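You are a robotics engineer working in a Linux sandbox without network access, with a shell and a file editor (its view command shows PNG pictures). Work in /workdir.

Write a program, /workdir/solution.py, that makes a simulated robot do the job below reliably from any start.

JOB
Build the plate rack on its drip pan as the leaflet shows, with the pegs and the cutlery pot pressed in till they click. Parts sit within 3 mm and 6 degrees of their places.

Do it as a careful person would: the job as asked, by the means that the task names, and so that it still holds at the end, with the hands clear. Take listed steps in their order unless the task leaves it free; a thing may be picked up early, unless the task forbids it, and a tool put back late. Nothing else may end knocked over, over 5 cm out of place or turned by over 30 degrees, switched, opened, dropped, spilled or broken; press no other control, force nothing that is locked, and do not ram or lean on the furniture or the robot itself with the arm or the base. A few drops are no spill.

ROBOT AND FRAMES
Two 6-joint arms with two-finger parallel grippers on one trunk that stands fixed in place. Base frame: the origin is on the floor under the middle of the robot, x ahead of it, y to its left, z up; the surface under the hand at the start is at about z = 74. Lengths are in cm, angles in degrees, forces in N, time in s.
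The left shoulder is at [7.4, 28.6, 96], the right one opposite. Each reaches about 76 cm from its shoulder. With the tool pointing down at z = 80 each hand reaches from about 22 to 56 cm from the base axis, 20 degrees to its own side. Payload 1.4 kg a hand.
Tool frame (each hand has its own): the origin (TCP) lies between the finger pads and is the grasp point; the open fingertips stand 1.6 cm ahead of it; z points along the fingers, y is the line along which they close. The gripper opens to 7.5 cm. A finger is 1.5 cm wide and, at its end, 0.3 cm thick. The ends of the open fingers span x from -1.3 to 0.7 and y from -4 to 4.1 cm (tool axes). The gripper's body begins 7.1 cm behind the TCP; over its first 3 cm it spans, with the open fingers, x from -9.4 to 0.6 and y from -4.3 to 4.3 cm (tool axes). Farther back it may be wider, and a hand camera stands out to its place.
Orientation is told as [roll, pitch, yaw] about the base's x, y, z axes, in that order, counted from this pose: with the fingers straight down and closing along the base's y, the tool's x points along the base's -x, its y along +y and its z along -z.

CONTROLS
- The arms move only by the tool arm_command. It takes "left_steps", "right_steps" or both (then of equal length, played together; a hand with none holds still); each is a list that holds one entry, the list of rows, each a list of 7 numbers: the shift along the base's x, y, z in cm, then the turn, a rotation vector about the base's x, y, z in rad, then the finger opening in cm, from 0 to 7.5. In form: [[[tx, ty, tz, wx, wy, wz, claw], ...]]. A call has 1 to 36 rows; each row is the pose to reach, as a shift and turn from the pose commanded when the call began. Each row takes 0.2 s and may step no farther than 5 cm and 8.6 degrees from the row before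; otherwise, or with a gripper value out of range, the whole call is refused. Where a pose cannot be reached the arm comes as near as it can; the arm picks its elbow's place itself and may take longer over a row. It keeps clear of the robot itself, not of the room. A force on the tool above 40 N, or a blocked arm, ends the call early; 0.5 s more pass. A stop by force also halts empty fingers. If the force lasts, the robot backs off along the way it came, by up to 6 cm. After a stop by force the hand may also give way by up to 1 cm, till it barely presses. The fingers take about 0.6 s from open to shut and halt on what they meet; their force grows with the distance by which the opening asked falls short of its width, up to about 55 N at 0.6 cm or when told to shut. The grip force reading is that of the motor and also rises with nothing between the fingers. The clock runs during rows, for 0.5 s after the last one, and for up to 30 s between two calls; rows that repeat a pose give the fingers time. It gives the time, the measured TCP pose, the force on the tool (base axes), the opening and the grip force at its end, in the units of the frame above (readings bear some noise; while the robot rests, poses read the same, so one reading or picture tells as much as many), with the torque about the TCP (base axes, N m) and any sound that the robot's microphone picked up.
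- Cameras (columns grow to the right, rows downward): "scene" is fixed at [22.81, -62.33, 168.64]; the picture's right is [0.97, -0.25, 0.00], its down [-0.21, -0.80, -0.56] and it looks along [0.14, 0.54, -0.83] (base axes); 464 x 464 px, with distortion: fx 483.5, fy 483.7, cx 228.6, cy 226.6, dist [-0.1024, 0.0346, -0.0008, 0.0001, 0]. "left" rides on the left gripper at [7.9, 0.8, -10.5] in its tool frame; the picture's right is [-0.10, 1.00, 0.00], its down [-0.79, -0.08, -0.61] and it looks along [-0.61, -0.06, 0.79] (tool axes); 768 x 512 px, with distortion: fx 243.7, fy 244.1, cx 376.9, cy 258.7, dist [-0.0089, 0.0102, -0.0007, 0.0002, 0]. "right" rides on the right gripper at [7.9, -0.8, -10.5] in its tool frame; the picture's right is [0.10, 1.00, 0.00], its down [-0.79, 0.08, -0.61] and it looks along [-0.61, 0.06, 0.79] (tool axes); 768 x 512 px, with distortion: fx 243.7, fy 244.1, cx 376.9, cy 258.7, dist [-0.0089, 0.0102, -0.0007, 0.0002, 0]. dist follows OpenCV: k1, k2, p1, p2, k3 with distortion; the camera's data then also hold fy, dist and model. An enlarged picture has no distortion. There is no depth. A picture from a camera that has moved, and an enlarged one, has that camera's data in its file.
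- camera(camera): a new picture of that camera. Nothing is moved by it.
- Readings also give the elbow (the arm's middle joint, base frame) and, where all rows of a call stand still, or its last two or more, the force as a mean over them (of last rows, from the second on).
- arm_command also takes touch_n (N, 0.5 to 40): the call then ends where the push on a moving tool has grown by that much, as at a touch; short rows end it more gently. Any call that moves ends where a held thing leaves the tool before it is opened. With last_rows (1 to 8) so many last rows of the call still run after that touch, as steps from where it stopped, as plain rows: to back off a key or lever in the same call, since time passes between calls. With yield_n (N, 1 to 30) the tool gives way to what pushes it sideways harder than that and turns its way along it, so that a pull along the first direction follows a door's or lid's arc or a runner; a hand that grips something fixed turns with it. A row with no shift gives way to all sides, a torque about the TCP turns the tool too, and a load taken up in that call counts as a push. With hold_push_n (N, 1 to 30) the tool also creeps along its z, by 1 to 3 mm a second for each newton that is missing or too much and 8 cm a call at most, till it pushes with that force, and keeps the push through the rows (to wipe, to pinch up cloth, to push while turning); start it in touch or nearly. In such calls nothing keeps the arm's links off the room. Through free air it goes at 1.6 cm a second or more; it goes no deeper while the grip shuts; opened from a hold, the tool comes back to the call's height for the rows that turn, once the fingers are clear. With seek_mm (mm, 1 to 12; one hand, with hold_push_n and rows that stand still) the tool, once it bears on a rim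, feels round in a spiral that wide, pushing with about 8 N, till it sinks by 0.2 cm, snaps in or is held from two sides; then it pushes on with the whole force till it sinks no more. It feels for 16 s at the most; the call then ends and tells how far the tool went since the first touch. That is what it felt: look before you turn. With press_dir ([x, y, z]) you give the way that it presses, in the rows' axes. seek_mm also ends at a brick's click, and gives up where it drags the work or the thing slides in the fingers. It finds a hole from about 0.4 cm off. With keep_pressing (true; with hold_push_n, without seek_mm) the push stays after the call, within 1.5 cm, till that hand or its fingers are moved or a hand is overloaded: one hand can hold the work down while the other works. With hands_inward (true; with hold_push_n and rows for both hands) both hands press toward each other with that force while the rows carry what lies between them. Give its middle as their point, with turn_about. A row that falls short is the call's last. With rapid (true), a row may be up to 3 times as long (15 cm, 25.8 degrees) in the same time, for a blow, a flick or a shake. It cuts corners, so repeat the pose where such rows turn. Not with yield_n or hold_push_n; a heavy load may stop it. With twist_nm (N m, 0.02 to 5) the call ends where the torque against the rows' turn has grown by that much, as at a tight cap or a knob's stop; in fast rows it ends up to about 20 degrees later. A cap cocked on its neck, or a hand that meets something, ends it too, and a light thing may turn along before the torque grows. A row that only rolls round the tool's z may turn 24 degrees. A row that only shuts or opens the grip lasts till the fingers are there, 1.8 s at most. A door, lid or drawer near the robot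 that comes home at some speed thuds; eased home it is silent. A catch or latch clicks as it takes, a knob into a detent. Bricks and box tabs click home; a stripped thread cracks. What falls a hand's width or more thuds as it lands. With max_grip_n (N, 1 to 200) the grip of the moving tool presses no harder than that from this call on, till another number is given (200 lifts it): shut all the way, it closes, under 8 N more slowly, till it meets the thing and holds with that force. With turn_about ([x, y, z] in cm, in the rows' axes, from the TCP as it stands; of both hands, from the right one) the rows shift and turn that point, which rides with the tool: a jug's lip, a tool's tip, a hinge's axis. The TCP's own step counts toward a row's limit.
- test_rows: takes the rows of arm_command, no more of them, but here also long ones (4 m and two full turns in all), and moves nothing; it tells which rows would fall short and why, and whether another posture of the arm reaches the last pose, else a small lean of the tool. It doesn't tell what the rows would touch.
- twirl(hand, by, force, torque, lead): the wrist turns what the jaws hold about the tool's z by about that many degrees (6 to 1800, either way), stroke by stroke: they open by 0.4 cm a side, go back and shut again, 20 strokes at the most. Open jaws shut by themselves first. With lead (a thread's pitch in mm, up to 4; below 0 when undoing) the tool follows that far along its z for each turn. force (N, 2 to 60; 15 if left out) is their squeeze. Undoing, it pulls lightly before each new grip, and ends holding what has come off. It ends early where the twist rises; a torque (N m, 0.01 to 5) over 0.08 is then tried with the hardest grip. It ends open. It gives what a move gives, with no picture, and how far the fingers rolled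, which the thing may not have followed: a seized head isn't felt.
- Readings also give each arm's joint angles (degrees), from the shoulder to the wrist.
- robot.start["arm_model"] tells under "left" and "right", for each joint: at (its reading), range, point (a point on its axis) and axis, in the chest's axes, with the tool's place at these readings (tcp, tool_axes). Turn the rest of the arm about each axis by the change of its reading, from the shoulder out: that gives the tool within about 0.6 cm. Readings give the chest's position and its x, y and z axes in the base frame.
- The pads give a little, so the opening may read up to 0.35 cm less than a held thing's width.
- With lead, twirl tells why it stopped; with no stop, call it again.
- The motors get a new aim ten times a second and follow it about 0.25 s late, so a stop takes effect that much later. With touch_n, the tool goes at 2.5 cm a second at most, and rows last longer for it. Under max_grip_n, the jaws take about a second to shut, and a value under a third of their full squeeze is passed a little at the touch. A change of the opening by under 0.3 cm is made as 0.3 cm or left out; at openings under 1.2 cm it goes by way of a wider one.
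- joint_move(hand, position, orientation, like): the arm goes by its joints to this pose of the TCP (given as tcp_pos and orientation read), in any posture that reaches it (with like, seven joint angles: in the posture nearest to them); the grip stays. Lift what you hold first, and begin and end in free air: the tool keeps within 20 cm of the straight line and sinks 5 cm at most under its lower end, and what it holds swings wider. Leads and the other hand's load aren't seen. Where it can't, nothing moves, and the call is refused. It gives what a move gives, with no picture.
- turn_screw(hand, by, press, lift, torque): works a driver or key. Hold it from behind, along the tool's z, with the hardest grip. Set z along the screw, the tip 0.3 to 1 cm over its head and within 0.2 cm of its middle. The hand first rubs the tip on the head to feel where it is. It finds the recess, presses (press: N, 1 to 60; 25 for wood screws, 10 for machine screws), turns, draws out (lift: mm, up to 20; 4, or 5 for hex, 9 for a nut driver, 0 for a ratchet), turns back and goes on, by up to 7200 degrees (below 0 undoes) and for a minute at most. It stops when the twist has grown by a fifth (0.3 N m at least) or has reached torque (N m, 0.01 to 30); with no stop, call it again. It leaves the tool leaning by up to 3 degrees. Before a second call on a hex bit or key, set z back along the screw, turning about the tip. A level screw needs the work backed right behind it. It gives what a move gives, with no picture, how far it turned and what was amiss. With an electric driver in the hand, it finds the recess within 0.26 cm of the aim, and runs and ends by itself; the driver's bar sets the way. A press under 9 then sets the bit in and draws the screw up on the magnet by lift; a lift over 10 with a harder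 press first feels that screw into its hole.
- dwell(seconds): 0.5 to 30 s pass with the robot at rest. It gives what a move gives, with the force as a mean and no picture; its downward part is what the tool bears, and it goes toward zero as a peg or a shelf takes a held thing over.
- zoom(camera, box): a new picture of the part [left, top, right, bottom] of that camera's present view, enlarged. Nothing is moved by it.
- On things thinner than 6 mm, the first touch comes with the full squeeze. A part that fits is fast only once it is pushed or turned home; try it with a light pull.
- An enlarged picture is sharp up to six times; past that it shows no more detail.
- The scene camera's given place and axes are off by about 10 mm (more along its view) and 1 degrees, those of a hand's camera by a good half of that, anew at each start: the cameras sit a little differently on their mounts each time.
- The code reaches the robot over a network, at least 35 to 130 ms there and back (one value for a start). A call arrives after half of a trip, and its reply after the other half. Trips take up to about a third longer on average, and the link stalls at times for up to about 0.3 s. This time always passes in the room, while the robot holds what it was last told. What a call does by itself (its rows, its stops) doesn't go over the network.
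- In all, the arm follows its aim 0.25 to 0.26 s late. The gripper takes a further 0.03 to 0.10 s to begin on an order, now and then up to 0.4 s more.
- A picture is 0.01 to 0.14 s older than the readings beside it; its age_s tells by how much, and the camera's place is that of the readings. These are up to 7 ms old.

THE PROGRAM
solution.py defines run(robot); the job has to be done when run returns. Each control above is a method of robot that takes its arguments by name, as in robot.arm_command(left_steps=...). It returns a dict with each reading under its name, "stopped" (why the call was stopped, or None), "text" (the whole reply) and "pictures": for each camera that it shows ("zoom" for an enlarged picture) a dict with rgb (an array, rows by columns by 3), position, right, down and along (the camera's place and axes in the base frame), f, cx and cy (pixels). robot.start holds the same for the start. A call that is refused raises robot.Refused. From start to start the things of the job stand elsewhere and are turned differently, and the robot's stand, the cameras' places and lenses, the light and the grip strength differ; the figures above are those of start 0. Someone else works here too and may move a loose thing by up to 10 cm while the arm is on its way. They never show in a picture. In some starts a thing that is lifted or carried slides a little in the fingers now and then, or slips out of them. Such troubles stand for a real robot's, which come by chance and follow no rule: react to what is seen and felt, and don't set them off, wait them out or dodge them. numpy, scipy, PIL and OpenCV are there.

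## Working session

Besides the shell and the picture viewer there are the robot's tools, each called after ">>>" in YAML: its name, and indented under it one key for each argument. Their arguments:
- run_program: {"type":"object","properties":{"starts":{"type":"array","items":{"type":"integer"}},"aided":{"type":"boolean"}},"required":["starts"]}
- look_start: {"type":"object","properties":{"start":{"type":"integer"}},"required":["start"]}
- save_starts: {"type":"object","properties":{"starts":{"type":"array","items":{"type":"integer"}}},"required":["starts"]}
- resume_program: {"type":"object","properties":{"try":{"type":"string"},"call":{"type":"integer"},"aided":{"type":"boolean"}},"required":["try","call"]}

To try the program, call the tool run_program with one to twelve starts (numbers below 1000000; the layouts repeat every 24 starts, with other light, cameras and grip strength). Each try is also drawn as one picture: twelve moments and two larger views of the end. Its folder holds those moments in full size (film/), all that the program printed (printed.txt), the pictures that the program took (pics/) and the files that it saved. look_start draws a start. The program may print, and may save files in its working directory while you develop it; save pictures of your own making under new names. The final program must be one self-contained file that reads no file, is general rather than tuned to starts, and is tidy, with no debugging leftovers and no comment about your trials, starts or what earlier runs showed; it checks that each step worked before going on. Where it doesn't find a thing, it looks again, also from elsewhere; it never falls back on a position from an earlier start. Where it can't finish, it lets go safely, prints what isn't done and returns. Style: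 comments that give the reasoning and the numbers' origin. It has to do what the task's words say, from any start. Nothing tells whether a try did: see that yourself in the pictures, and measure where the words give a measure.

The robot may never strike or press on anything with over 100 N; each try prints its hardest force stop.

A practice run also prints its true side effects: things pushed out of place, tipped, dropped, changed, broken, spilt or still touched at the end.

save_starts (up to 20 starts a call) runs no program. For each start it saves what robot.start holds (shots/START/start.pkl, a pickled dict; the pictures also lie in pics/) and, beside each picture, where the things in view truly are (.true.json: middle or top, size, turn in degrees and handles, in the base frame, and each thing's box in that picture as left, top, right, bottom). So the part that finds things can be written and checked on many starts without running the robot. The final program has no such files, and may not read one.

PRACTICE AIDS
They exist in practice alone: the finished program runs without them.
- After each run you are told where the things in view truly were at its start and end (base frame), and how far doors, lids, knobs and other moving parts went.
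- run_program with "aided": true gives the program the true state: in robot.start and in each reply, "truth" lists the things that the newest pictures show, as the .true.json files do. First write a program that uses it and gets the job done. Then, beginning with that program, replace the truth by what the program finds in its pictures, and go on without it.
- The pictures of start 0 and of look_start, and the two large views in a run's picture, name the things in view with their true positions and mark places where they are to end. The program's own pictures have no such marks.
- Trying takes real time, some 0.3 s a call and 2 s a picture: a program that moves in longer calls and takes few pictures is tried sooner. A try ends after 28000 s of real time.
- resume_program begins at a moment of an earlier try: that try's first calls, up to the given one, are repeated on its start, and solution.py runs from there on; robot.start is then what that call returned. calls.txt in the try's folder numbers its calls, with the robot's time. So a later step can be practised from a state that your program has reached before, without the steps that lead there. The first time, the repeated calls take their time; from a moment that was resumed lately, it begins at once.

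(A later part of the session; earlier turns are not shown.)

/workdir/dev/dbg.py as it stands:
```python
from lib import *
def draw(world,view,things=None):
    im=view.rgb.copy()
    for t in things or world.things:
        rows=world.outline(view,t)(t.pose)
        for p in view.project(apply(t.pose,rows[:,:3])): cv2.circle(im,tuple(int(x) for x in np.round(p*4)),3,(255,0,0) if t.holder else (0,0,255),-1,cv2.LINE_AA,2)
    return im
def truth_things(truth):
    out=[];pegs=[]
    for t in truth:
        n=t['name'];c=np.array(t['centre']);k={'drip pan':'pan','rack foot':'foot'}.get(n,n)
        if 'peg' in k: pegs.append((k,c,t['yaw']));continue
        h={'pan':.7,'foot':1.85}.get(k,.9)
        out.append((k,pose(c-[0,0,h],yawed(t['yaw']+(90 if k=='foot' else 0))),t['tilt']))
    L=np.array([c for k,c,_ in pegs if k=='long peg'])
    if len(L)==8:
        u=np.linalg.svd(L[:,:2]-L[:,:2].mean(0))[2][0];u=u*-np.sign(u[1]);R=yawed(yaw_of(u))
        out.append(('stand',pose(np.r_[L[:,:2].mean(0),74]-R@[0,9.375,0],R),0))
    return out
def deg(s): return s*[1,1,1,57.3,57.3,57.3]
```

View /workdir/tmp/a.png

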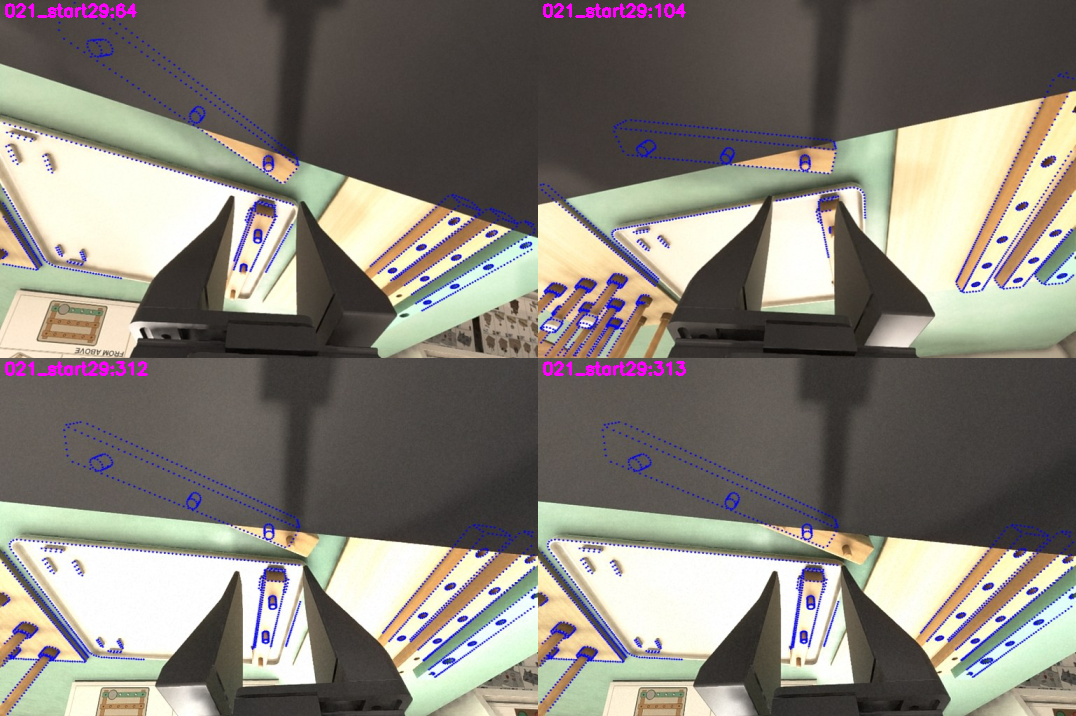

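```bash
cd /workdir; for s in 26 28; do echo == $s; grep -E "fit -> |press ->|back_off|recover|STOP|\] t[0-9]+ fit|lose" runs/021_start$s/log.txt | cut -c1-150 | sed 's/STOP.SOUND None//' ; done
```

```text
== 26
[51] t91 fit left foot foot
   fit -> None [[-0.09, -0.01, 0.0], [-0.09, 0.0, -0.0]] tilt 0.3 F  
[72] t113 fit right foot foot
   fit -> None [[0.03, 0.02, 0.02], [0.03, -0.02, -0.01]] tilt 0.1 F  
[100] t146 fit back rail plain rail
   fit -> None [[0.1, -0.04, 0.04], [0.03, -0.04, 0.0]] tilt 0.3 F  
[125] t176 fit middle rail plain rail
   fit -> None [[-0.0, -0.01, 0.03], [0.02, -0.01, -0.0]] tilt 0.1 F  
[148] t206 fit front rail green rail
   fit -> None [[-0.01, 0.02, 0.03], [-0.01, 0.02, -0.01]] tilt 0.1 F  
[181] t250 fit long peg in hole 1 of the back rail long peg
   press -> True [[0.09, -0.08, 0.17]] tilt 0.4 F [1.1 1.3 2.2] 
   fit -> None [[0.09, -0.08, 0.17]] tilt 0.4 F  
[213] t299 fit long peg in hole 2 of the back rail long peg
  [233]  ['heard: snap']
   press -> True [[-0.07, -0.22, 0.06]] tilt 0.3 F [-1.8 -2.6 -2. ] 
   fit -> None [[-0.07, -0.22, 0.06]] tilt 0.3 F  
[244] t346 fit long peg in hole 3 of the back rail long peg
   press -> False [[0.1, 0.13, 1.08]] tilt 0.4 F [0.9 0.4 0.4] 
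   back_off -> None [[0.31, 0.34, 1.66]] tilt 1.1 F [-2.2 -0.9 -1.1] 
  [291]  ['heard: snap']
   press -> True [[-0.06, -0.12, -0.0]] tilt 0.2 F [ 2.9  2.3 -0.1] 
   fit -> None [[-0.06, -0.12, -0.0]] tilt 0.2 F  cpu 9
[304] t420 fit long peg in hole 4 of the back rail long peg
   press -> False [[0.02, 0.1, 0.86]] tilt 0.1 F [-0.5 -0.4 -0.4] 
   back_off -> None [[0.31, 0.33, 1.94]] tilt 1.3 F [ 0.2 -1.3 -1.2] 
   press -> True [[0.59, 0.56, -0.63]] tilt 1.4 F [ 5.4  4.  -2.2] 
   fit -> None [[0.6, 0.57, -0.62]] tilt 1.7 F  cpu 9
[359] t486 fit long peg in hole 1 of the middle rail long peg
  [378]  ['heard: snap']
   press -> True [[-0.24, -0.32, 0.18]] tilt 0.6 F [-2.5 -4.7 -1.1] 
   fit -> None [[-0.33, -0.35, 0.13]] tilt 0.6 F  
[392] t532 recover the long peg did not show where expected
[393] t534 fit long peg in hole 2 of the middle rail long peg
   back_off -> None [[0.43, 0.24, 1.86]] tilt 0.8 F [-2.3 -2.7 -0.3] 
  [424]  ['heard: snap']
   press -> True [[-0.03, 0.08, -0.07]] tilt 0.3 F [2.4 3.8 1.9] 
   fit -> None [[-0.03, 0.08, -0.07]] tilt 0.3 F  cpu 7
[436] t587 fit long peg in hole 3 of the middle rail long peg
   press -> False [[0.05, 0.1, 1.09]] tilt 0.0 F [1.  0.1 7.6] 
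   back_off -> None [[-0.09, -0.05, 1.56]] tilt 0.3 F [-2.1 -1.6 -1.3] 
  [481]  ['heard: snap']
   press -> True [[0.12, 0.07, -0.22]] tilt 0.3 F [ 4.2  3.5 -0.9] 
   fit -> None [[0.12, 0.07, -0.22]] tilt 0.3 F  cpu 10
[491] t654 fit long peg in hole 4 of the middle rail long peg
   press -> False [[-0.02, 0.22, 1.26]] tilt 0.6 F [2.4 1.3 1.7] 
   back_off -> None [[-0.08, 0.24, 1.58]] tilt 0.8 F [0.8 1.3 0.1] 
  [532]  ['heard: snap']
   press -> True [[-0.06, -0.17, -0.13]] tilt 0.5 F [-0.2  0.1  2.5] 
   fit -> None [[-0.06, -0.17, -0.13]] tilt 0.5 F  cpu 10
[546] t729 fit short peg in hole 1 of the front rail short peg
  [568]  ['heard: snap']
   press -> True [[-0.39, 0.18, 0.03]] tilt 0.9 F [-3.4  0.2 -1.4] 
   fit -> None [[-0.41, 0.15, 0.1]] tilt 1.0 F  cpu 6
[582] t777 fit short peg in hole 2 of the front rail short peg
   press -> False [[-0.02, 0.04, 0.91]] tilt 0.3 F [-3.  -2.8 -0.9] 
   back_off -> None [[-0.0, 0.08, 1.55]] tilt 0.5 F [-1.  -2.2 -0.2] 
  [622]  ['heard: snap']
   press -> True [[0.04, -0.0, 0.09]] tilt 0.2 F [ 1.9  1.8 -1.3] 
   fit -> None [[0.04, -0.0, 0.09]] tilt 0.2 F  cpu 8
[634] t840 fit short peg in hole 3 of the front rail short peg
   press -> False [[0.02, 0.13, 0.62]] tilt 0.5 F [-2.5 -3.1 -0.3] 
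   back_off -> None [[0.08, 0.17, 1.51]] tilt 1.3 F [ 0.3 -0.3 -1.5] 
   press -> False [[0.06, 0.13, 0.66]] tilt 0.5 F [2.6 3.3 0. ] 
   back_off -> None [[0.07, 0.15, 1.74]] tilt 1.1 F [2.8 3.6 0.3] 
   press -> True [[0.08, -0.12, -1.15]] tilt 0.3 F [2.4 2.3 0.1] 
   fit -> None [[0.08, -0.12, -1.15]] tilt 0.3 F  cpu 19
[738] t968 fit pot in hole 4 of the front rail pot
[747] t977 recover the green rail did not show where expected
[747] t977 lose pan
[783] t1024 fit pot in hole 4 of the front rail pot
  [802]  ['heard: snap']
   press -> True [[-0.23, 0.1, 0.07]] tilt 0.5 F [-2.6  1.3 -0.2] 
   fit -> None [[-0.23, 0.1, 0.07]] tilt 0.5 F  
== 28
[49] t87 fit left foot foot
   fit -> None [[0.04, -0.0, 0.04], [0.03, 0.02, 0.01]] tilt 0.1 F  
[65] t104 recover the foot did not show where expected
[65] t104 lose foot
[107] t168 fit right foot foot
   fit -> None [[-0.01, 0.02, 0.0], [-0.0, 0.0, -0.02]] tilt 0.3 F  
[135] t201 fit back rail plain rail
   fit -> None [[0.09, -0.04, 0.03], [0.0, -0.05, -0.01]] tilt 0.1 F  
[166] t238 fit middle rail plain rail
   fit -> None [[0.07, -0.04, 0.03], [-0.03, -0.04, 0.01]] tilt 0.1 F  
[192] t270 fit front rail green rail
   fit -> None [[0.01, 0.02, 0.03], [0.02, 0.02, 0.01]] tilt 0.1 F  
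[218] t309 fit long peg in hole 1 of the back rail long peg
   press -> False [[0.15, -0.01, 1.04]] tilt 0.7 F [ 2.2 -0.5  3.5] 
   back_off -> None [[0.14, -0.0, 1.68]] tilt 1.2 F [2.2 0.7 1. ] 
  [258]  ['heard: snap']
   press -> True [[-0.06, -0.05, -0.08]] tilt 0.2 F [ 1.5 -0.1 -1.1] 
   fit -> None [[-0.06, -0.05, -0.08]] tilt 0.2 F  cpu 6
[269] t371 fit long peg in hole 2 of the back rail long peg
  [290]  ['heard: snap']
   press -> True [[-0.43, 0.14, -0.14]] tilt 0.8 F [-2.2  0.9  0.3] 
   fit -> None [[-0.44, 0.11, -0.18]] tilt 0.7 F  
[301] t413 fit long peg in hole 3 of the back rail long peg
   press -> True [[-0.24, 0.02, 0.03]] tilt 0.4 F [-0.4 -1.1 -1.4] 
   fit -> None [[-0.24, 0.02, 0.03]] tilt 0.4 F  
[332] t458 fit long peg in hole 4 of the back rail long peg
   press -> True [[0.07, -0.0, 0.22]] tilt 0.3 F [-4.1 -3.3 -0.9] 
   fit -> None [[0.07, -0.0, 0.22]] tilt 0.3 F  
[361] t505 fit long peg in hole 1 of the middle rail long peg
  [381]  ['heard: snap']
   press -> True [[-0.1, -0.02, -0.08]] tilt 0.2 F [-6.1  0.   3.4] 
   fit -> None [[-0.1, -0.02, -0.08]] tilt 0.2 F  
[393] t554 fit long peg in hole 2 of the middle rail long peg
   press -> True [[0.12, 0.03, 0.18]] tilt 0.5 F [2.7 2.3 2. ] 
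   fit -> None [[0.12, 0.03, 0.18]] tilt 0.5 F  
[421] t591 fit long peg in hole 3 of the middle rail long peg
  [441]  ['heard: snap']
   press -> True [[-0.03, 0.11, -0.09]] tilt 0.3 F [-2.9 -3.7 -1.9] 
   fit -> None [[-0.03, 0.11, -0.09]] tilt 0.3 F  
[453] t633 fit long peg in hole 4 of the middle rail long peg
  [471]  ['heard: snap']
   press -> True [[-0.03, 0.15, -0.07]] tilt 0.4 F [3.  3.  0.9] 
   fit -> None [[-0.03, 0.15, -0.07]] tilt 0.4 F  
[483] t678 fit short peg in hole 1 of the front rail short peg
  [504]  ['heard: snap']
   press -> True [[-0.2, -0.01, -0.04]] tilt 0.4 F [-3.7 -0.4 -1.6] 
   fit -> None [[-0.2, -0.01, -0.04]] tilt 0.4 F  cpu 5
[517] t720 fit short peg in hole 2 of the front rail short peg
   press -> True [[-4.41, 1.33, -3.75]] tilt 8.4 F [-11.6   2.2  10.8] 
   fit -> None [[-4.63, 1.28, -3.73]] tilt 8.9 F  cpu 7
[552] t769 fit short peg in hole 3 of the front rail short peg
  [575]  ['heard: snap']
   press -> True [[-0.01, 0.02, -0.03]] tilt 0.4 F [ 2.   2.4 -0.5] 
   fit -> None [[-0.01, 0.02, -0.03]] tilt 0.4 F  cpu 6
[599] t844 fit pot in hole 4 of the front rail pot
  [620]  ['heard: snap']
   press -> True [[-0.02, 0.01, 0.09]] tilt 0.3 F [-2.  -3.1  0.3] 
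   fit -> None [[-0.02, 0.01, 0.09]] tilt 0.3 F  
```

View /workdir/runs/021_start28/film.png

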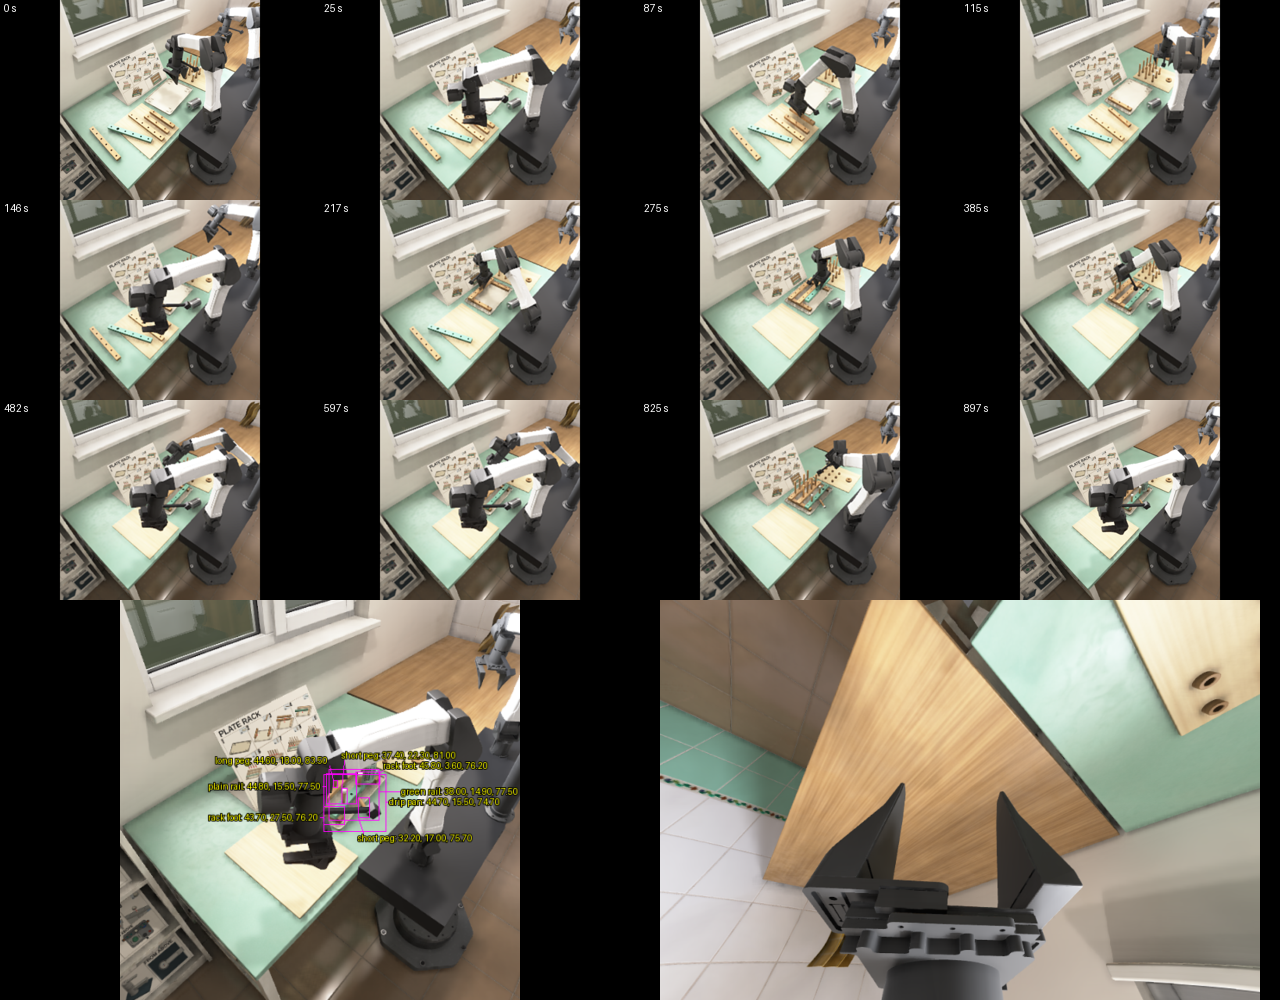

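```bash
cd /workdir; dev/lg 021_start26 181 206; echo; dev/lg 021_start26 304 352; python dev/pegerr.py 021_start26 183 205;  python dev/pegerr.py 021_start26 304 352
```

```text
  [181] look l RK+80/84:0.08 pa+85/85:0.02 st+58/52:0.06 lo*+70/61:0.04
   pick -> None inhand [-0.22 -0.24 -0.5   0.94 -0.89  0.05] w 1.15 
   fetch -> long peg  cpu 9
[181] t250 fit long peg in hole 1 of the back rail long peg
  [183] look l RK+76/72:0.14 pl+90/90:0.03 pl+79/76:0.05 fo+78/78:0.01 pa+77/77:0.05 st+85/85:0.00 lo*+76/67:0.04
  [185] look l RK+81/80:0.08 pl+90/93:0.04 pl+86/86:0.02 pa+62/73:0.03 lo*+78/71:0.04
  [186] steer [0.27 0.06 0.49] -> [-0.    0.07 -0.13] F [ 2.2  0.2 -0.1] play 0.14
  [187] look l RK+80/79:0.04 pl+90/92:0.03 pl+84/82:0.03 pa+60/68:0.04 lo*+75/65:0.03
  [188] steer [ 0.1   0.09 -0.17] -> [ 0.    0.04 -0.15] F [ 2.2 -1.2  0.3] play 0.14
  [189] look l RK+81/81:0.07 pl+90/92:0.04 pl+85/83:0.02 pa+64/74:0.03 lo*+75/66:0.03
   line_up -> None [[0.01, 0.09, 1.47]] tilt 0.8 F [ 2.2 -1.2  0.3] 
  [190] steer* [0.11 0.05 0.77] -> [ 0.09 -0.14  0.24] F [0.1 0.6 1.1] play 0.14
  [191] steer* [ 0.09 -0.14  0.57] -> [ 0.21 -0.13  0.46] F [-2.6 -1.1  8.3] play -0.14
  [192] look l RK+80/80:0.15 pl+90/91:0.03 pl+85/83:0.02 pa+63/75:0.05 lo*+82/74:0.07
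   lower -> True [[0.4, -0.18, 0.91]] tilt 0.9 F [-2.6 -1.1  8.3] 
  [193] push 7 miss [ 0.15 -0.06 -0.05 -0.06 -0.72 -0.15] F [1.5 0.  2.6]
  [194] look l RK+77/75:0.15 pl+90/92:0.08 pl+85/81:0.06 pa+66/72:0.06 lo*+84/76:0.04
  [195] push 12 miss [ 0.01 -0.   -0.2   0.08 -0.18 -0.01] F [ 2.5 -1.3  4.5]
  [196] look l RK+79/78:0.11 pl+90/93:0.07 pl+86/83:0.05 pa+61/71:0.05 lo*+85/74:0.10
  [197] push 16 miss [-0.03 -0.05 -0.16  0.1  -0.23 -0.12] F [ 1.8 -1.1  8.8]
  [198] look l RK+79/78:0.09 pl+89/90:0.07 pl+85/81:0.05 pa+65/73:0.04 lo*+87/83:0.06
  [199] push 19 miss [-0.02 -0.06 -0.14  0.1  -0.34 -0.18] F [ 2.5 -0.5 12. ]
  [200] look l RK+76/75:0.10 pl+90/93:0.05 pl+82/76:0.04 pa+57/61:0.03 lo*+89/85:0.03
  [201] steer* [-0.09 -0.    0.23] -> [ 0.04 -0.07  0.16] F [1.1 1.3 2.2] play -0.10
  [201] push 0 miss [ 0.04 -0.07  0.16 -0.07 -0.36  0.  ] F [1.1 1.3 2.2]
   press -> True [[0.09, -0.08, 0.17]] tilt 0.4 F [1.1 1.3 2.2] 
   fit -> None [[0.09, -0.08, 0.17]] tilt 0.4 F  
[203] t277 fetch long peg in hole 2 of the back rail
[203] t277 choose long peg in hole 2 of the back rail
   choose -> (right long peg [0.  0.  7.5]z[-0.11  0.63 -0.77])  cpu 7
[203] t277 pick right long peg [0.  0.  7.5]z[-0.11  0.63 -0.77]
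  [206] look r RK+57/52:0.44 pl+80/80:0.11 fo+70/70:0.09 pa+68/72:0.05 st+67/53:0.09 lo+77/56:0.04

  [304] look r RK+67/68:0.11 pl+67/64:0.03 pl+76/71:0.01 fo+55/55:0.01 pa+70/74:0.02 st+63/55:0.02 lo*+71/61:0.81
   pick -> None inhand [ 0.4  -0.98  0.55  4.93  2.    0.2 ] w 1.15 
   fetch -> long peg  cpu 6
[304] t420 fit long peg in hole 4 of the back rail long peg
  [306] look r RK+66/68:0.07 gr+66/78:0.02 pl+64/80:0.03 pl+73/71:0.03 fo+78/78:0.05 pa+61/62:0.02 lo*+71/59:0.07
  [308] look r RK+72/68:0.08 gr+81/81:0.02 pl+78/83:0.03 pl+73/64:0.03 fo+67/67:0.03 fo+77/77:0.04 pa+70/70:0.07 lo*+65/47:0.03
  [309] steer [-0.19  0.09 -0.1 ] -> [-0.07 -0.02 -0.13] F [ 4.2  3.5 -0.1] play 0.14
  [310] look r RK+72/70:0.07 gr+81/81:0.02 pl+78/84:0.03 pl+73/64:0.02 fo+68/68:0.03 fo+74/74:0.03 pa+70/70:0.06 lo*+67/50:0.02
  [311] steer [-0.11  0.01 -0.14] -> [-0.04  0.01 -0.1 ] F [ 0.7  0.8 -1.1] play 0.14
  [312] look r RK+72/69:0.03 gr+81/81:0.01 pl+79/83:0.02 pl+73/66:0.02 fo+70/70:0.02 fo+73/73:0.02 pa+69/69:0.05 lo*+69/53:0.02
  [313] steer [-0.06  0.04 -0.08] -> [-0.04  0.01 -0.05] F [ 0.8  1.2 -0.3] play 0.14
  [314] look r RK+72/70:0.04 gr+81/81:0.00 pl+78/83:0.01 pl+73/66:0.02 fo+72/72:0.02 fo+74/74:0.02 pa+70/70:0.04 lo*+69/55:0.05
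   line_up -> None [[-0.11, -0.01, 1.61]] tilt 0.2 F [ 0.8  1.2 -0.3] 
  [315] steer* [-0.09  0.01  0.92] -> [0.   0.07 0.24] F [2.6 0.7 0.9] play 0.10
  [316] steer* [0.   0.07 0.57] -> [-0.04  0.02  0.28] F [1.6 1.3 0.8] play 0.14
  [317] steer* [-0.04  0.02  0.61] -> [-0.06  0.01  0.39] F [-1.9 -1.6  1.1] play -0.01
  [318] steer* [-0.06  0.01  0.72] -> [-0.05  0.02  0.65] F [ 0.7 -0.1  6.3] play 0.09
  [319] look r RK+71/69:0.13 gr+82/82:0.02 pl+79/83:0.02 pl+71/57:0.04 fo+66/66:0.02 fo+71/71:0.01 pa+72/73:0.04 lo*+66/37:0.01
   lower -> True [[0.01, 0.08, 0.55]] tilt 1.0 F [ 0.7 -0.1  6.3] 
  [320] push 7 miss [ 0.08  0.04  0.13  0.43 -0.42  0.22] F [1.8 1.4 6.9]
  [321] look r RK+72/68:0.22 gr+82/82:0.01 pl+79/83:0.02 pl+72/56:0.02 fo+71/71:0.07 fo+71/71:0.03 pa+69/71:0.04 lo*+67/43:0.06
  [322] push 12 miss [ 0.02 -0.05  0.03  0.09 -0.43 -0.02] F [ 2.5  1.6 12.4]
  [323] look r RK+72/69:0.14 gr+82/82:0.02 pl+79/83:0.02 pl+72/57:0.03 fo+71/71:0.07 fo+72/72:0.03 pa+71/72:0.04 lo*+68/44:0.02
  [324] push 16 miss [-0.08  0.01  0.02  0.23 -0.1   0.34] F [ 2.1  1.1 13.1]
  [325] look r RK+73/69:0.11 gr+82/82:0.00 pl+78/82:0.01 pl+73/56:0.02 fo+73/73:0.02 fo+70/70:0.01 pa+73/73:0.02 lo*+69/44:0.03
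  [326] push 19 miss [-0.09 -0.05 -0.02  0.31 -0.35  0.29] F [ 1.7  0.2 18.3]
  [327] look r RK+73/70:0.07 gr+82/82:0.01 pl+78/82:0.00 pl+73/56:0.02 fo+74/74:0.01 fo+69/69:0.01 pa+74/74:0.01 lo*+67/45:0.03
  [328] push 22 miss [-0.18 -0.12 -0.16 -0.    0.03  0.27] F [-0.8 -0.8 19.7]
  [329] look r RK+72/68:0.17 gr+82/82:0.01 pl+76/82:0.01 pl+73/56:0.02 fo+74/74:0.02 fo+71/71:0.01 pa+70/70:0.01 lo*+65/42:0.02
  [330] push 25 miss [-0.1  -0.12 -0.06 -0.05 -0.3   0.19] F [ 1.4  0.6 23.5]
  [331] look r RK+70/68:0.08 gr+82/82:0.00 pl+73/83:0.01 pl+73/55:0.02 fo+74/74:0.04 fo+70/70:0.01 pa+69/69:0.02 lo*+67/50:0.07
  [332] steer* [0.02 0.09 0.02] -> [0.   0.12 0.19] F [-0.5 -0.4 -0.4] play 0.14
  [332] push 0 miss [ 0.    0.12  0.19 -0.12 -0.09  0.26] F [-0.5 -0.4 -0.4]
   press -> False [[0.02, 0.1, 0.86]] tilt 0.1 F [-0.5 -0.4 -0.4] 
  [333] steer [ 0.   0.  -0.5] -> [0.21 0.17 0.28] F [ 0.2 -1.3 -1.2] play 0.04
   back_off -> None [[0.31, 0.33, 1.94]] tilt 1.3 F [ 0.2 -1.3 -1.2] 
  [334] look r RK+71/71:0.17 pl+73/83:0.05 pl+74/65:0.01 fo+75/75:0.07 fo+74/74:0.03 pa+70/70:0.02 lo*+69/53:0.17
  [335] steer [0.19 0.18 0.2 ] -> [-0.03 -0.1  -0.1 ] F [3.4 2.5 0.2] play 0.14
  [336] look r RK+72/70:0.11 gr+82/82:0.03 pl+78/83:0.02 pl+74/63:0.01 fo+75/75:0.01 fo+70/70:0.01 pa+70/70:0.03 lo*+69/55:0.01
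  [337] steer [-0.04 -0.03 -0.15] -> [-0.09 -0.03 -0.07] F [-2.4 -1.7 -1. ] play 0.10
  [338] look r RK+72/72:0.06 gr+82/82:0.00 pl+78/83:0.03 pl+74/66:0.01 fo+75/75:0.02 fo+71/71:0.01 pa+72/72:0.01 lo*+70/56:0.00
   line_up -> None [[-0.09, -0.02, 1.61]] tilt 0.2 F [-2.4 -1.7 -1. ] 
  [339] steer* [-0.07 -0.    0.92] -> [0.07 0.12 0.38] F [-0.8 -0.8  1.5] play 0.11
  [340] steer* [0.07 0.12 0.71] -> [0.07 0.11 0.29] F [ 0.2 -0.1  2.4] play 0.09
  [341] steer* [0.07 0.11 0.62] -> [0.05 0.11 0.47] F [1.4 0.8 3.6] play 0.07
  [342] look r RK+74/71:0.08 pl+78/83:0.01 pl+74/60:0.03 fo+74/74:0.08 fo+74/74:0.04 pa+73/73:0.03 lo*+72/47:0.78
   lower -> True [[0.66, 0.6, 0.06]] tilt 8.1 F [1.4 0.8 3.6] 
  [343] push 7 miss [ 0.43  0.33 -0.01  1.07 -1.3   0.38] F [-3.7 -2.9 -0.4]
  [344] look r RK+67/68:0.09 pl+69/82:0.02 pl+71/57:0.04 fo+74/74:0.08 fo+79/79:0.02 pa+72/72:0.03 lo*+69/69:0.08
  [345] push 12 miss [ 0.46  0.44 -0.21  0.86 -1.1   0.17] F [4.8 3.3 6.6]
  [346] look r RK+67/69:0.22 pl+70/83:0.04 pl+71/57:0.04 fo+76/76:0.07 fo+78/78:0.01 pa+73/73:0.02 lo*+71/71:0.05
  [347] push 16 miss [ 0.44  0.37 -0.15  1.06 -1.3   0.28] F [ 3.3  3.2 11.8]
  [348] look r RK+67/66:0.10 pl+66/83:0.01 pl+72/54:0.01 fo+77/77:0.04 fo+71/71:0.01 pa+69/69:0.03 lo*+71/71:0.05
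  [349] steer* [ 0.52  0.45 -0.01] -> [ 0.4   0.41 -0.01] F [ 5.4  4.  -2.2] play 0.14
  [349] push 0 miss [ 0.4   0.41 -0.01  0.91 -1.11  0.18] F [ 5.4  4.  -2.2]
   press -> True [[0.59, 0.56, -0.63]] tilt 1.4 F [ 5.4  4.  -2.2] 
  [350] steer* [0. 0. 0.] -> [-0.02 -0.01  0.01] F [4.4 2.7 0.7] play -0.06
   fit -> None [[0.6, 0.57, -0.62]] tilt 1.7 F  cpu 9
[352] t475 fetch long peg in hole 1 of the middle rail
[352] t475 choose long peg in hole 1 of the middle rail
   choose -> (right long peg [0.  0.  7.5]z[-0.22  0.6  -0.77])  
[352] t475 pick right long peg [0.  0.  7.5]z[-0.22  0.6  -0.77]
183 true [-0.21  0.17 11.81] tilt 1 | est [ 0.11  0.29 11.65] axis [0.66 0.13] | err [ 0.32  0.12 -0.16] load 0.0 inhand [-0.1  -0.42  7.02] 41.9
185 true [-0.07  0.1   6.91] tilt 1 | est [0.21 0.16 6.78] axis [0.77 0.41] | err [ 0.28  0.06 -0.13] load 0.0 inhand [-0.13 -0.54  7.04] 42.6
187 true [-0.38  0.12  6.21] tilt 1 | est [0.03 0.15 6.11] axis [1.06 0.18] | err [ 0.4   0.03 -0.1 ] load 0.0 inhand [-0.15 -0.65  7.05] 43.3
189 true [-0.35  0.02  6.21] tilt 2 | est [0.06 0.11 6.11] axis [0.75 0.24] | err [ 0.41  0.09 -0.1 ] load 0.0 inhand [-0.18 -0.73  7.06] 43.8
192 true [-0.2  -0.15  5.81] tilt 3 | est [ 0.34 -0.04  5.56] axis [-0.92  0.35] | err [ 0.54  0.1  -0.25] load 0.0 inhand [-0.18 -0.74  7.11] 43.8
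194 true [-0.34  0.02  5.51] tilt 2 | est [0.18 0.01 5.32] axis [-0.53  0.17] | err [ 0.52 -0.02 -0.19] load 4.1 inhand [-0.18 -0.76  7.15] 43.9
196 true [-0.44 -0.    5.31] tilt 3 | est [ 0.02 -0.    5.11] axis [-0.78  0.07] | err [ 0.46 -0.   -0.2 ] load 7.0 inhand [-0.18 -0.74  7.11] 43.2
198 true [-0.44 -0.    5.11] tilt 3 | est [-0.09 -0.    5.  ] axis [-1.77  0.01] | err [ 0.35  0.   -0.11] load 9.2 inhand [-0.14 -0.59  7.09] 41.6
200 true [-0.24  0.05  5.01] tilt 2 | est [-0.03 -0.    4.89] axis [-1.41  0.03] | err [ 0.22 -0.05 -0.12] load 10.9 inhand [-0.11 -0.48  7.09] 40.6
304 true [-11.83 -20.6    5.11] tilt 0 | est [-10.89 -20.53   4.31] axis [3.22 0.01] | err [ 0.94  0.07 -0.8 ] load 0.0 inhand [ 0.4  -0.98  8.05] 30.3
306 true [-0.77  0.18 12.51] tilt 4 | est [ 0.29  0.09 11.75] axis [ 0.27 -0.38] | err [ 1.05 -0.09 -0.76] load 0.0 inhand [ 0.8  -0.89  8.08] 30.9
308 true [-1.2   0.16  6.91] tilt 3 | est [-0.14  0.18  6.18] axis [ 1.07 -0.23] | err [ 1.05  0.01 -0.73] load 0.0 inhand [ 0.84 -0.92  8.1 ] 31.1
310 true [-1.12  0.1   6.91] tilt 4 | est [-0.11  0.07  6.15] axis [ 0.58 -0.27] | err [ 1.01 -0.03 -0.76] load 0.0 inhand [ 0.85 -0.93  8.08] 31.3
312 true [-1.05  0.03  6.91] tilt 4 | est [-0.03  0.06  6.21] axis [ 0.28 -0.21] | err [ 1.01  0.03 -0.7 ] load 0.0 inhand [ 0.86 -0.94  8.08] 31.4
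314 true [-1.05  0.03  6.91] tilt 4 | est [-0.07  0.05  6.26] axis [ 0.18 -0.19] | err [ 0.98  0.02 -0.65] load 0.0 inhand [ 0.83 -0.91  8.06] 31.4
319 true [-1.12  0.1   5.81] tilt 5 | est [-0.04  0.05  5.19] axis [-0.97 -0.04] | err [ 1.08 -0.05 -0.62] load 0.0 inhand [ 0.79 -0.87  8.07] 31.0
321 true [-0.98  0.1   5.81] tilt 5 | est [0.02 0.04 5.2 ] axis [ 0.09 -0.29] | err [ 1.   -0.07 -0.61] load 4.6 inhand [ 0.8  -0.88  8.02] 31.4
323 true [-1.05  0.17  5.81] tilt 5 | est [-0.17  0.06  5.23] axis [-1.74 -0.08] | err [ 0.88 -0.11 -0.58] load 7.9 inhand [ 0.65 -0.72  8.03] 30.0
325 true [-0.9   0.03  5.81] tilt 3 | est [-0.15  0.04  5.25] axis [-1.17 -0.14] | err [ 0.76  0.   -0.56] load 10.5 inhand [ 0.55 -0.61  8.01] 29.0
327 true [-0.83  0.11  5.81] tilt 3 | est [-0.16  0.03  5.26] axis [-0.96 -0.13] | err [ 0.67 -0.08 -0.55] load 12.3 inhand [ 0.49 -0.53  8.  ] 28.4
329 true [-0.76  0.04  5.81] tilt 2 | est [-0.2   0.02  5.27] axis [-1.17 -0.14] | err [ 0.56 -0.02 -0.54] load 14.2 inhand [ 0.39 -0.43  7.99] 27.5
331 true [-0.62  0.04  5.81] tilt 1 | est [-0.02  0.03  5.32] axis [ 1.71 -0.06] | err [ 0.6  -0.01 -0.49] load 16.1 inhand [ 0.53 -0.6   7.91] 29.4
334 true [-0.26 -0.01  6.71] tilt 3 | est [ 0.23 -0.03  6.49] axis [0.63 0.21] | err [ 0.49 -0.01 -0.22] load 0.0 inhand [ 0.49 -0.55  7.67] 30.5
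336 true [-0.68 -0.03  6.41] tilt 4 | est [-0.09 -0.02  6.14] axis [ 0.73 -0.04] | err [ 0.59  0.02 -0.27] load 0.0 inhand [ 0.54 -0.6   7.66] 31.0
338 true [-0.61  0.04  6.61] tilt 4 | est [-0.06  0.03  6.26] axis [ 0.2  -0.16] | err [ 0.55 -0.01 -0.35] load 0.0 inhand [ 0.55 -0.61  7.66] 31.2
342 true [-0.4  -0.02  5.51] tilt 5 | est [ 0.06 -0.    4.65] axis [-8.11 -0.01] | err [ 0.47  0.02 -0.86] load 0.0 inhand [ 0.18 -0.2   8.31] 23.5
344 true [0.16 0.01 5.51] tilt 2 | est [ 0.66 -0.05  4.59] axis [-1.38 -0.13] | err [ 0.49 -0.05 -0.92] load 4.6 inhand [ 0.21 -0.26  8.38] 23.7
346 true [0.16 0.01 5.21] tilt 2 | est [ 0.77 -0.03  4.21] axis [-0.09 -0.01] | err [ 0.61 -0.04 -1.  ] load 7.7 inhand [ 0.34 -0.39  8.41] 24.7
348 true [0.02 0.   5.01] tilt 0 | est [ 0.73 -0.03  4.01] axis [-0.61  0.03] | err [ 0.7  -0.03 -1.  ] load 10.3 inhand [ 0.43 -0.49  8.45] 25.7
```

```bash
cd /workdir; dev/lg 021_start28 517 545; python dev/pegerr.py 021_start28 517 545
```

```text
  [517] look l st+66/68:0.05 sh*+65/58:0.09
   pick -> None inhand [-0.05 -0.09 -0.05  0.95 -0.5  -0.14] w 1.54 
   fetch -> short peg  
[517] t720 fit short peg in hole 2 of the front rail short peg
  [519] look l RK+70/63:0.13 gr+83/80:0.07 pl+77/69:0.06 pl+79/67:0.01 fo+58/58:0.01 fo+78/78:0.04 pa+64/68:0.02 st+74/72:0.07 sh*+57/48:0.04
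  [521] look l RK+71/62:0.11 gr+82/77:0.03 pl+78/64:0.02 pl+83/76:0.01 fo+63/63:0.04 fo+70/70:0.03 pa+59/65:0.02 st+73/75:0.05 sh*+64/57:0.01
  [522] steer [ 0.15 -0.15  0.17] -> [-0.04  0.05  0.01] F [ 2.8 -1.3  0.4] play 0.14
  [523] look l RK+71/62:0.07 gr+82/75:0.05 pl+79/65:0.01 pl+83/76:0.01 fo+58/58:0.03 fo+68/68:0.01 pa+62/68:0.02 st+73/74:0.04 sh*+61/56:0.02
  [524] steer [-0.06  0.05 -0.04] -> [-0.09  0.07 -0.03] F [ 1.5 -1.4 -0.3] play -0.14
  [525] look l RK+72/64:0.07 gr+83/76:0.04 pl+79/68:0.01 pl+82/77:0.01 fo+58/58:0.02 fo+61/61:0.05 pa+63/70:0.02 st+73/74:0.02 sh*+60/56:0.01
  [526] steer [-0.05  0.1  -0.03] -> [-0.09  0.04 -0.01] F [ 0.7  0.1 -0.5] play -0.14
  [527] look l RK+72/60:0.11 gr+82/75:0.06 pl+79/66:0.02 pl+83/76:0.01 fo+59/59:0.03 fo+67/67:0.01 pa+60/64:0.01 st+73/74:0.03 sh*+63/56:0.01
  [528] steer [-0.06  0.1  -0.02] -> [-0.02  0.01  0.03] F [-0.1  0.8  0. ] play 0.14
  [529] look l RK+72/60:0.04 gr+83/78:0.02 pl+78/64:0.01 pl+81/77:0.01 fo+60/60:0.01 fo+66/66:0.01 pa+56/61:0.01 st+73/75:0.03 sh*+62/55:0.01
   line_up -> None [[-0.03, -0.03, 1.67]] tilt 0.1 F [-0.1  0.8  0. ] 
  [530] steer* [-0.02 -0.02  0.97] -> [ 0.15 -0.09  0.2 ] F [1.  0.  6.7] play 0.14
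  [531] steer* [ 0.15 -0.09  0.53] -> [ 0.41 -0.17  0.46] F [-0.9 -0.1  7. ] play -0.12
  [532] look l RK+72/64:0.14 gr+82/74:0.04 pl+78/63:0.01 pl+80/75:0.02 fo+59/59:0.01 fo+60/60:0.01 pa+63/70:0.02 st+72/75:0.02 sh*+70/64:1.01
   lower -> True [[0.9, -0.37, 0.11]] tilt 7.8 F [-0.9 -0.1  7. ] 
  [533] push 7 miss [ 0.3  -0.08 -0.04  0.06 -0.77 -0.01] F [ 4.9 -3.   0.6]
  [534] look l RK+71/70:0.13 gr+84/79:0.09 pl+76/66:0.06 pl+80/80:0.03 fo+52/52:0.01 fo+54/54:0.01 pa+60/70:0.02 st+71/72:0.02 sh*+62/48:0.07
  [535] push 12 miss [-0.11  0.03 -0.13  0.26  0.2  -0.19] F [-0.2  0.3  9.5]
  [536] look l RK+68/69:0.06 gr+84/80:0.06 pl+71/65:0.05 pl+75/79:0.03 fo+54/54:0.02 fo+49/49:0.04 pa+60/66:0.02 st+70/72:0.03 po+61/61:0.02 sh*+55/55:0.09
  [537] push 16 miss [-2.28  0.9  -1.43  2.51  6.09 -0.52] F [ 2.4 -2.2  1.1]
  [538] look l RK+69/66:0.71 gr+85/82:0.08 pl+79/76:0.04 pl+72/65:0.04 fo+48/48:0.06 fo+52/52:0.02 pa+59/61:0.03 st+74/74:0.02 po+61/33:0.02 sh*-7/5:0.03
  [539] steer* [-2.67  0.86  0.2 ] -> [-3.3   0.99 -1.36] F [-11.6   2.2  10.8] play -0.08
  [539] push 0 miss [-3.3   0.99 -1.36  2.51  7.99 -0.41] F [-11.6   2.2  10.8]
   press -> True [[-4.41, 1.33, -3.75]] tilt 8.4 F [-11.6   2.2  10.8] 
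  [540] steer* [0. 0. 0.] -> [-0.14 -0.04  0.03] F [-5.1  2.   2.5] play 0.03
   fit -> None [[-4.63, 1.28, -3.73]] tilt 8.9 F  cpu 7
[542] t754 fetch short peg in hole 3 of the front rail
[542] t754 choose short peg in hole 3 of the front rail
   choose -> (right short peg [0.  0.  5.9]z[-0.07  0.42 -0.91])  
[542] t754 pick right short peg [0.  0.  5.9]z[-0.07  0.42 -0.91]
  [545] look r RK+74/64:0.29 gr+86/84:0.05 pl+82/76:0.03 pl+80/74:0.02 fo+65/65:0.03 pa+74/78:0.11 st+79/77:0.08 sh+76/68:0.04
517 true [ 27.02 -17.47   3.41] tilt 1 | est [ 27.03 -17.3    3.23] axis [-1.96  0.73] | err [ 0.01  0.17 -0.18] load 0.0 inhand [-0.05 -0.09  5.8 ] 26.0
519 true [-0.25 -0.18  9.71] tilt 2 | est [-0.25 -0.22  9.62] axis [0.14 0.49] | err [ 0.   -0.04 -0.09] load 0.0 inhand [-0.01 -0.12  5.81] 26.1
521 true [ 0.13 -0.04  4.51] tilt 2 | est [ 0.19 -0.1   4.42] axis [0.04 0.07] | err [ 0.06 -0.06 -0.09] load 0.0 inhand [-0.03 -0.15  5.82] 26.3
523 true [-0.12  0.08  4.31] tilt 2 | est [-0.09  0.04  4.21] axis [ 0.37 -0.32] | err [ 0.03 -0.04 -0.1 ] load 0.0 inhand [-0.04 -0.16  5.84] 26.4
525 true [-0.12  0.08  4.31] tilt 2 | est [-0.11  0.08  4.22] axis [ 0.52 -0.32] | err [ 0.01  0.01 -0.09] load 0.0 inhand [-0.05 -0.18  5.84] 26.5
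527 true [-0.12  0.08  4.41] tilt 2 | est [-0.1   0.07  4.23] axis [ 0.09 -0.07] | err [ 0.02 -0.01 -0.18] load 0.0 inhand [-0.06 -0.19  5.85] 26.5
529 true [-0.09 -0.02  4.41] tilt 1 | est [-0.01 -0.04  4.27] axis [0.06 0.02] | err [ 0.07 -0.02 -0.14] load 0.0 inhand [-0.06 -0.2   5.86] 26.6
532 true [ 0.23 -0.01  3.71] tilt 4 | est [ 1.49 -0.02  2.67] axis [7.75 0.24] | err [ 1.26 -0.01 -1.04] load 0.0 inhand [-0.63 -1.67  6.52] 35.8
534 true [-0.59 -0.07  3.51] tilt 10 | est [ 0.41 -0.02  2.52] axis [ 0.44 -0.51] | err [ 1.    0.05 -0.99] load 3.2 inhand [-0.71 -1.77  6.55] 36.8
536 true [-0.91 -0.07  3.41] tilt 15 | est [-0.1  -0.    2.31] axis [ 1.27 -0.1 ] | err [ 0.8   0.07 -1.1 ] load 5.8 inhand [-0.74 -1.89  6.6 ] 37.7
538 true [-2.49 -0.07  2.61] tilt 45 | est [-3.34 -0.05  0.4 ] axis [ 7.44 -0.56] | err [-0.86  0.02 -2.21] load 7.7 inhand [-0.74 -1.89  6.6 ] 37.7
```

```bash
cd /workdir; for s in 30 34; do echo == $s; grep -E "press ->|back_off|recover|STOP|\] t[0-9]+ fit|lose|set_down" runs/021_start$s/log.txt | cut -c1-130 | sed 's/STOP.SOUND None//' | head -75; done
```

```text
== 30
[47] t84 fit left foot foot
   back_off -> None [[0.21, -0.11, 0.74], [0.22, -0.05, 0.98]] tilt 0.9 F [ 0.   0.8 -2.6] 
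[72] t109 recover the left foot is not seated
[81] t120 fit left foot foot
[102] t142 fit right foot foot
[125] t172 fit back rail plain rail
   back_off -> None [[0.58, -0.21, 2.37], [0.34, -0.17, 2.33]] tilt 1.5 F [-7.9  1.  -0.3] 
[161] t215 fit middle rail plain rail
[186] t246 fit front rail green rail
[214] t286 fit long peg in hole 1 of the back rail long peg
   press -> False [[0.24, 0.04, 1.09]] tilt 0.4 F [-4.8 -3.4 -0.2] 
   back_off -> None [[0.31, 0.09, 1.52]] tilt 0.8 F [ 0.2 -0.2 -1.5] 
   press -> False [[0.05, 0.15, 0.57]] tilt 0.3 F [2.8 2.4 4.1] 
   back_off -> None [[0.14, 0.1, 1.52]] tilt 0.3 F [-0.4 -0.2  1.1] 
   press -> False [[-0.01, 0.07, 0.82]] tilt 0.4 F [-5.2 -4.6  0.9] 
   back_off -> None [[0.0, 0.09, 1.73]] tilt 1.0 F [1.8 0.8 0. ] 
  [317] STOP/SOUND stopped in row 4 (right hand): the force on the tool passed its limit at 40 N (the readings are from after the 
   press -> True [[-0.35, -0.31, -1.15]] tilt 0.8 F [-1.1 -1.5 -0.6] 
[330] t432 fit long peg in hole 2 of the back rail long peg
   back_off -> None [[0.19, 0.19, 1.63]] tilt 0.2 F [-0.1 -0.5 -1.1] 
  [362]  ['heard: snap']
   press -> True [[-0.23, -0.23, -0.0]] tilt 0.8 F [-0.5 -0.4 -0.4] 
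[374] t484 fit long peg in hole 3 of the back rail long peg
  [397]  ['heard: snap']
   press -> True [[-0.22, -0.15, -0.11]] tilt 0.4 F [ 1.2 -0.2 -1.2] 
[408] t528 fit long peg in hole 4 of the back rail long peg
  [427]  ['heard: snap']
   press -> True [[0.07, -0.02, -0.08]] tilt 0.2 F [ 0.4  0.1 -1.7] 
[438] t568 fit long peg in hole 1 of the middle rail long peg
  [452]  ['heard: snap']
   press -> True [[-0.1, -0.12, -0.0]] tilt 0.6 F [-3.4 -3.3 -1.2] 
[464] t608 fit long peg in hole 2 of the middle rail long peg
  [481]  ['heard: snap']
   press -> True [[-0.11, -0.16, -0.06]] tilt 0.3 F [ 3.   3.4 -1.4] 
[494] t650 fit long peg in hole 3 of the middle rail long peg
  [514]  ['heard: snap']
   press -> True [[-0.19, -0.21, -0.14]] tilt 0.5 F [ 1.   0.6 -2.1] 
[526] t691 fit long peg in hole 4 of the middle rail long peg
  [543]  ['heard: snap']
   press -> True [[-0.08, 0.01, -0.09]] tilt 0.2 F [ 2.9  1.4 -0.1] 
[555] t728 fit short peg in hole 1 of the front rail short peg
   press -> False [[0.22, 0.22, 0.39]] tilt 0.2 F [-3.7 -4.2 -0.8] 
   back_off -> None [[0.24, 0.29, 1.62]] tilt 0.1 F [-1.  -1.3 -1.6] 
[582] t762 recover the green rail did not show where expected
[582] t762 lose pan
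[621] t819 set_down short peg
[627] t841 recover the short peg could not be brought to its place as it was held
[650] t884 fit short peg in hole 1 of the front rail short peg
[653] t889 recover the pan did not show where expected
[653] t889 lose pan
[654] t891 set_down short peg
[710] t969 fit short peg in hole 1 of the front rail short peg
[713] t972 recover the pan did not show where expected
[713] t972 lose pan
[750] t1020 fit short peg in hole 1 of the front rail short peg
[755] t1033 recover the green rail did not show where expected
[755] t1033 lose pan
[793] t1081 fit short peg in hole 1 of the front rail short peg
[798] t1097 recover the green rail did not show where expected
[798] t1097 lose pan
[799] t1100 set_down short peg
[850] t1167 lose short peg
[850] t1167 recover None
== 34
[50] t92 fit left foot foot
[73] t126 fit right foot foot
[93] t155 fit back rail plain rail
[120] t190 fit middle rail plain rail
[144] t221 fit front rail green rail
[170] t267 fit long peg in hole 1 of the back rail long peg
  [192]  ['heard: snap']
   press -> True [[0.02, 0.04, -0.14]] tilt 0.2 F [3.7 3.3 1.1] 
[203] t316 fit long peg in hole 2 of the back rail long peg
  [223]  ['heard: snap']
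   press -> True [[0.17, 0.19, -0.13]] tilt 0.5 F [-0.1 -0.8 -0.4] 
[234] t359 fit long peg in hole 3 of the back rail long peg
  [254]  ['heard: snap']
   press -> True [[0.14, 0.17, -0.11]] tilt 0.3 F [3.1 1.7 1. ] 
[265] t401 fit long peg in hole 4 of the back rail long peg
  [286]  ['heard: snap']
   press -> True [[0.11, 0.15, -0.13]] tilt 0.4 F [-1.2 -0.8 -1.9] 
[299] t445 fit long peg in hole 1 of the middle rail long peg
  [319]  ['heard: snap']
   press -> True [[0.03, 0.17, 0.01]] tilt 0.8 F [4.5 3.8 0.1] 
[330] t486 fit long peg in hole 2 of the middle rail long peg
  [357]  ['heard: snap']
   press -> True [[0.19, 0.18, -0.15]] tilt 0.7 F [3.1 2.2 0.5] 
[368] t536 fit long peg in hole 3 of the middle rail long peg
  [380]  ['heard: snap']
   press -> True [[0.07, 0.08, -0.0]] tilt 0.3 F [0.6 1.  4.4] 
[392] t570 fit long peg in hole 4 of the middle rail long peg
  [410]  ['heard: snap']
   press -> True [[0.08, 0.11, -0.07]] tilt 0.3 F [0.9 0.6 0.2] 
[422] t608 fit short peg in hole 1 of the front rail short peg
   press -> False [[0.24, 0.22, 0.89]] tilt 0.5 F [-2.2 -3.  -0.4] 
   back_off -> None [[0.37, 0.34, 1.66]] tilt 0.8 F [-0.4 -0.9 -1.5] 
   press -> False [[-0.07, 0.01, 0.89]] tilt 0.2 F [-0.9 -2.1 -1.2] 
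   back_off -> None [[-0.06, 0.03, 1.63]] tilt 0.3 F [ 0.  -0.1 -2.3] 
   press -> False [[0.26, 0.37, 1.1]] tilt 0.9 F [-1.  -0.2 -0.3] 
   back_off -> None [[0.37, 0.43, 1.66]] tilt 1.2 F [-0.7  1.  -1.2] 
[495] t688 recover the short peg did not show where expected
[496] t690 fit short peg in hole 1 of the front rail short peg
[502] t695 recover the short peg did not show where expected
[503] t697 fit short peg in hole 1 of the front rail short peg
[506] t700 recover the short peg did not show where expected
[507] t703 set_down short peg
[532] t746 recover the short peg did not show where expected
[532] t746 lose short peg
[572] t805 recover no hand can get at a short peg
[572] t805 recover no hand can get at a short peg
[572] t805 recover None
```

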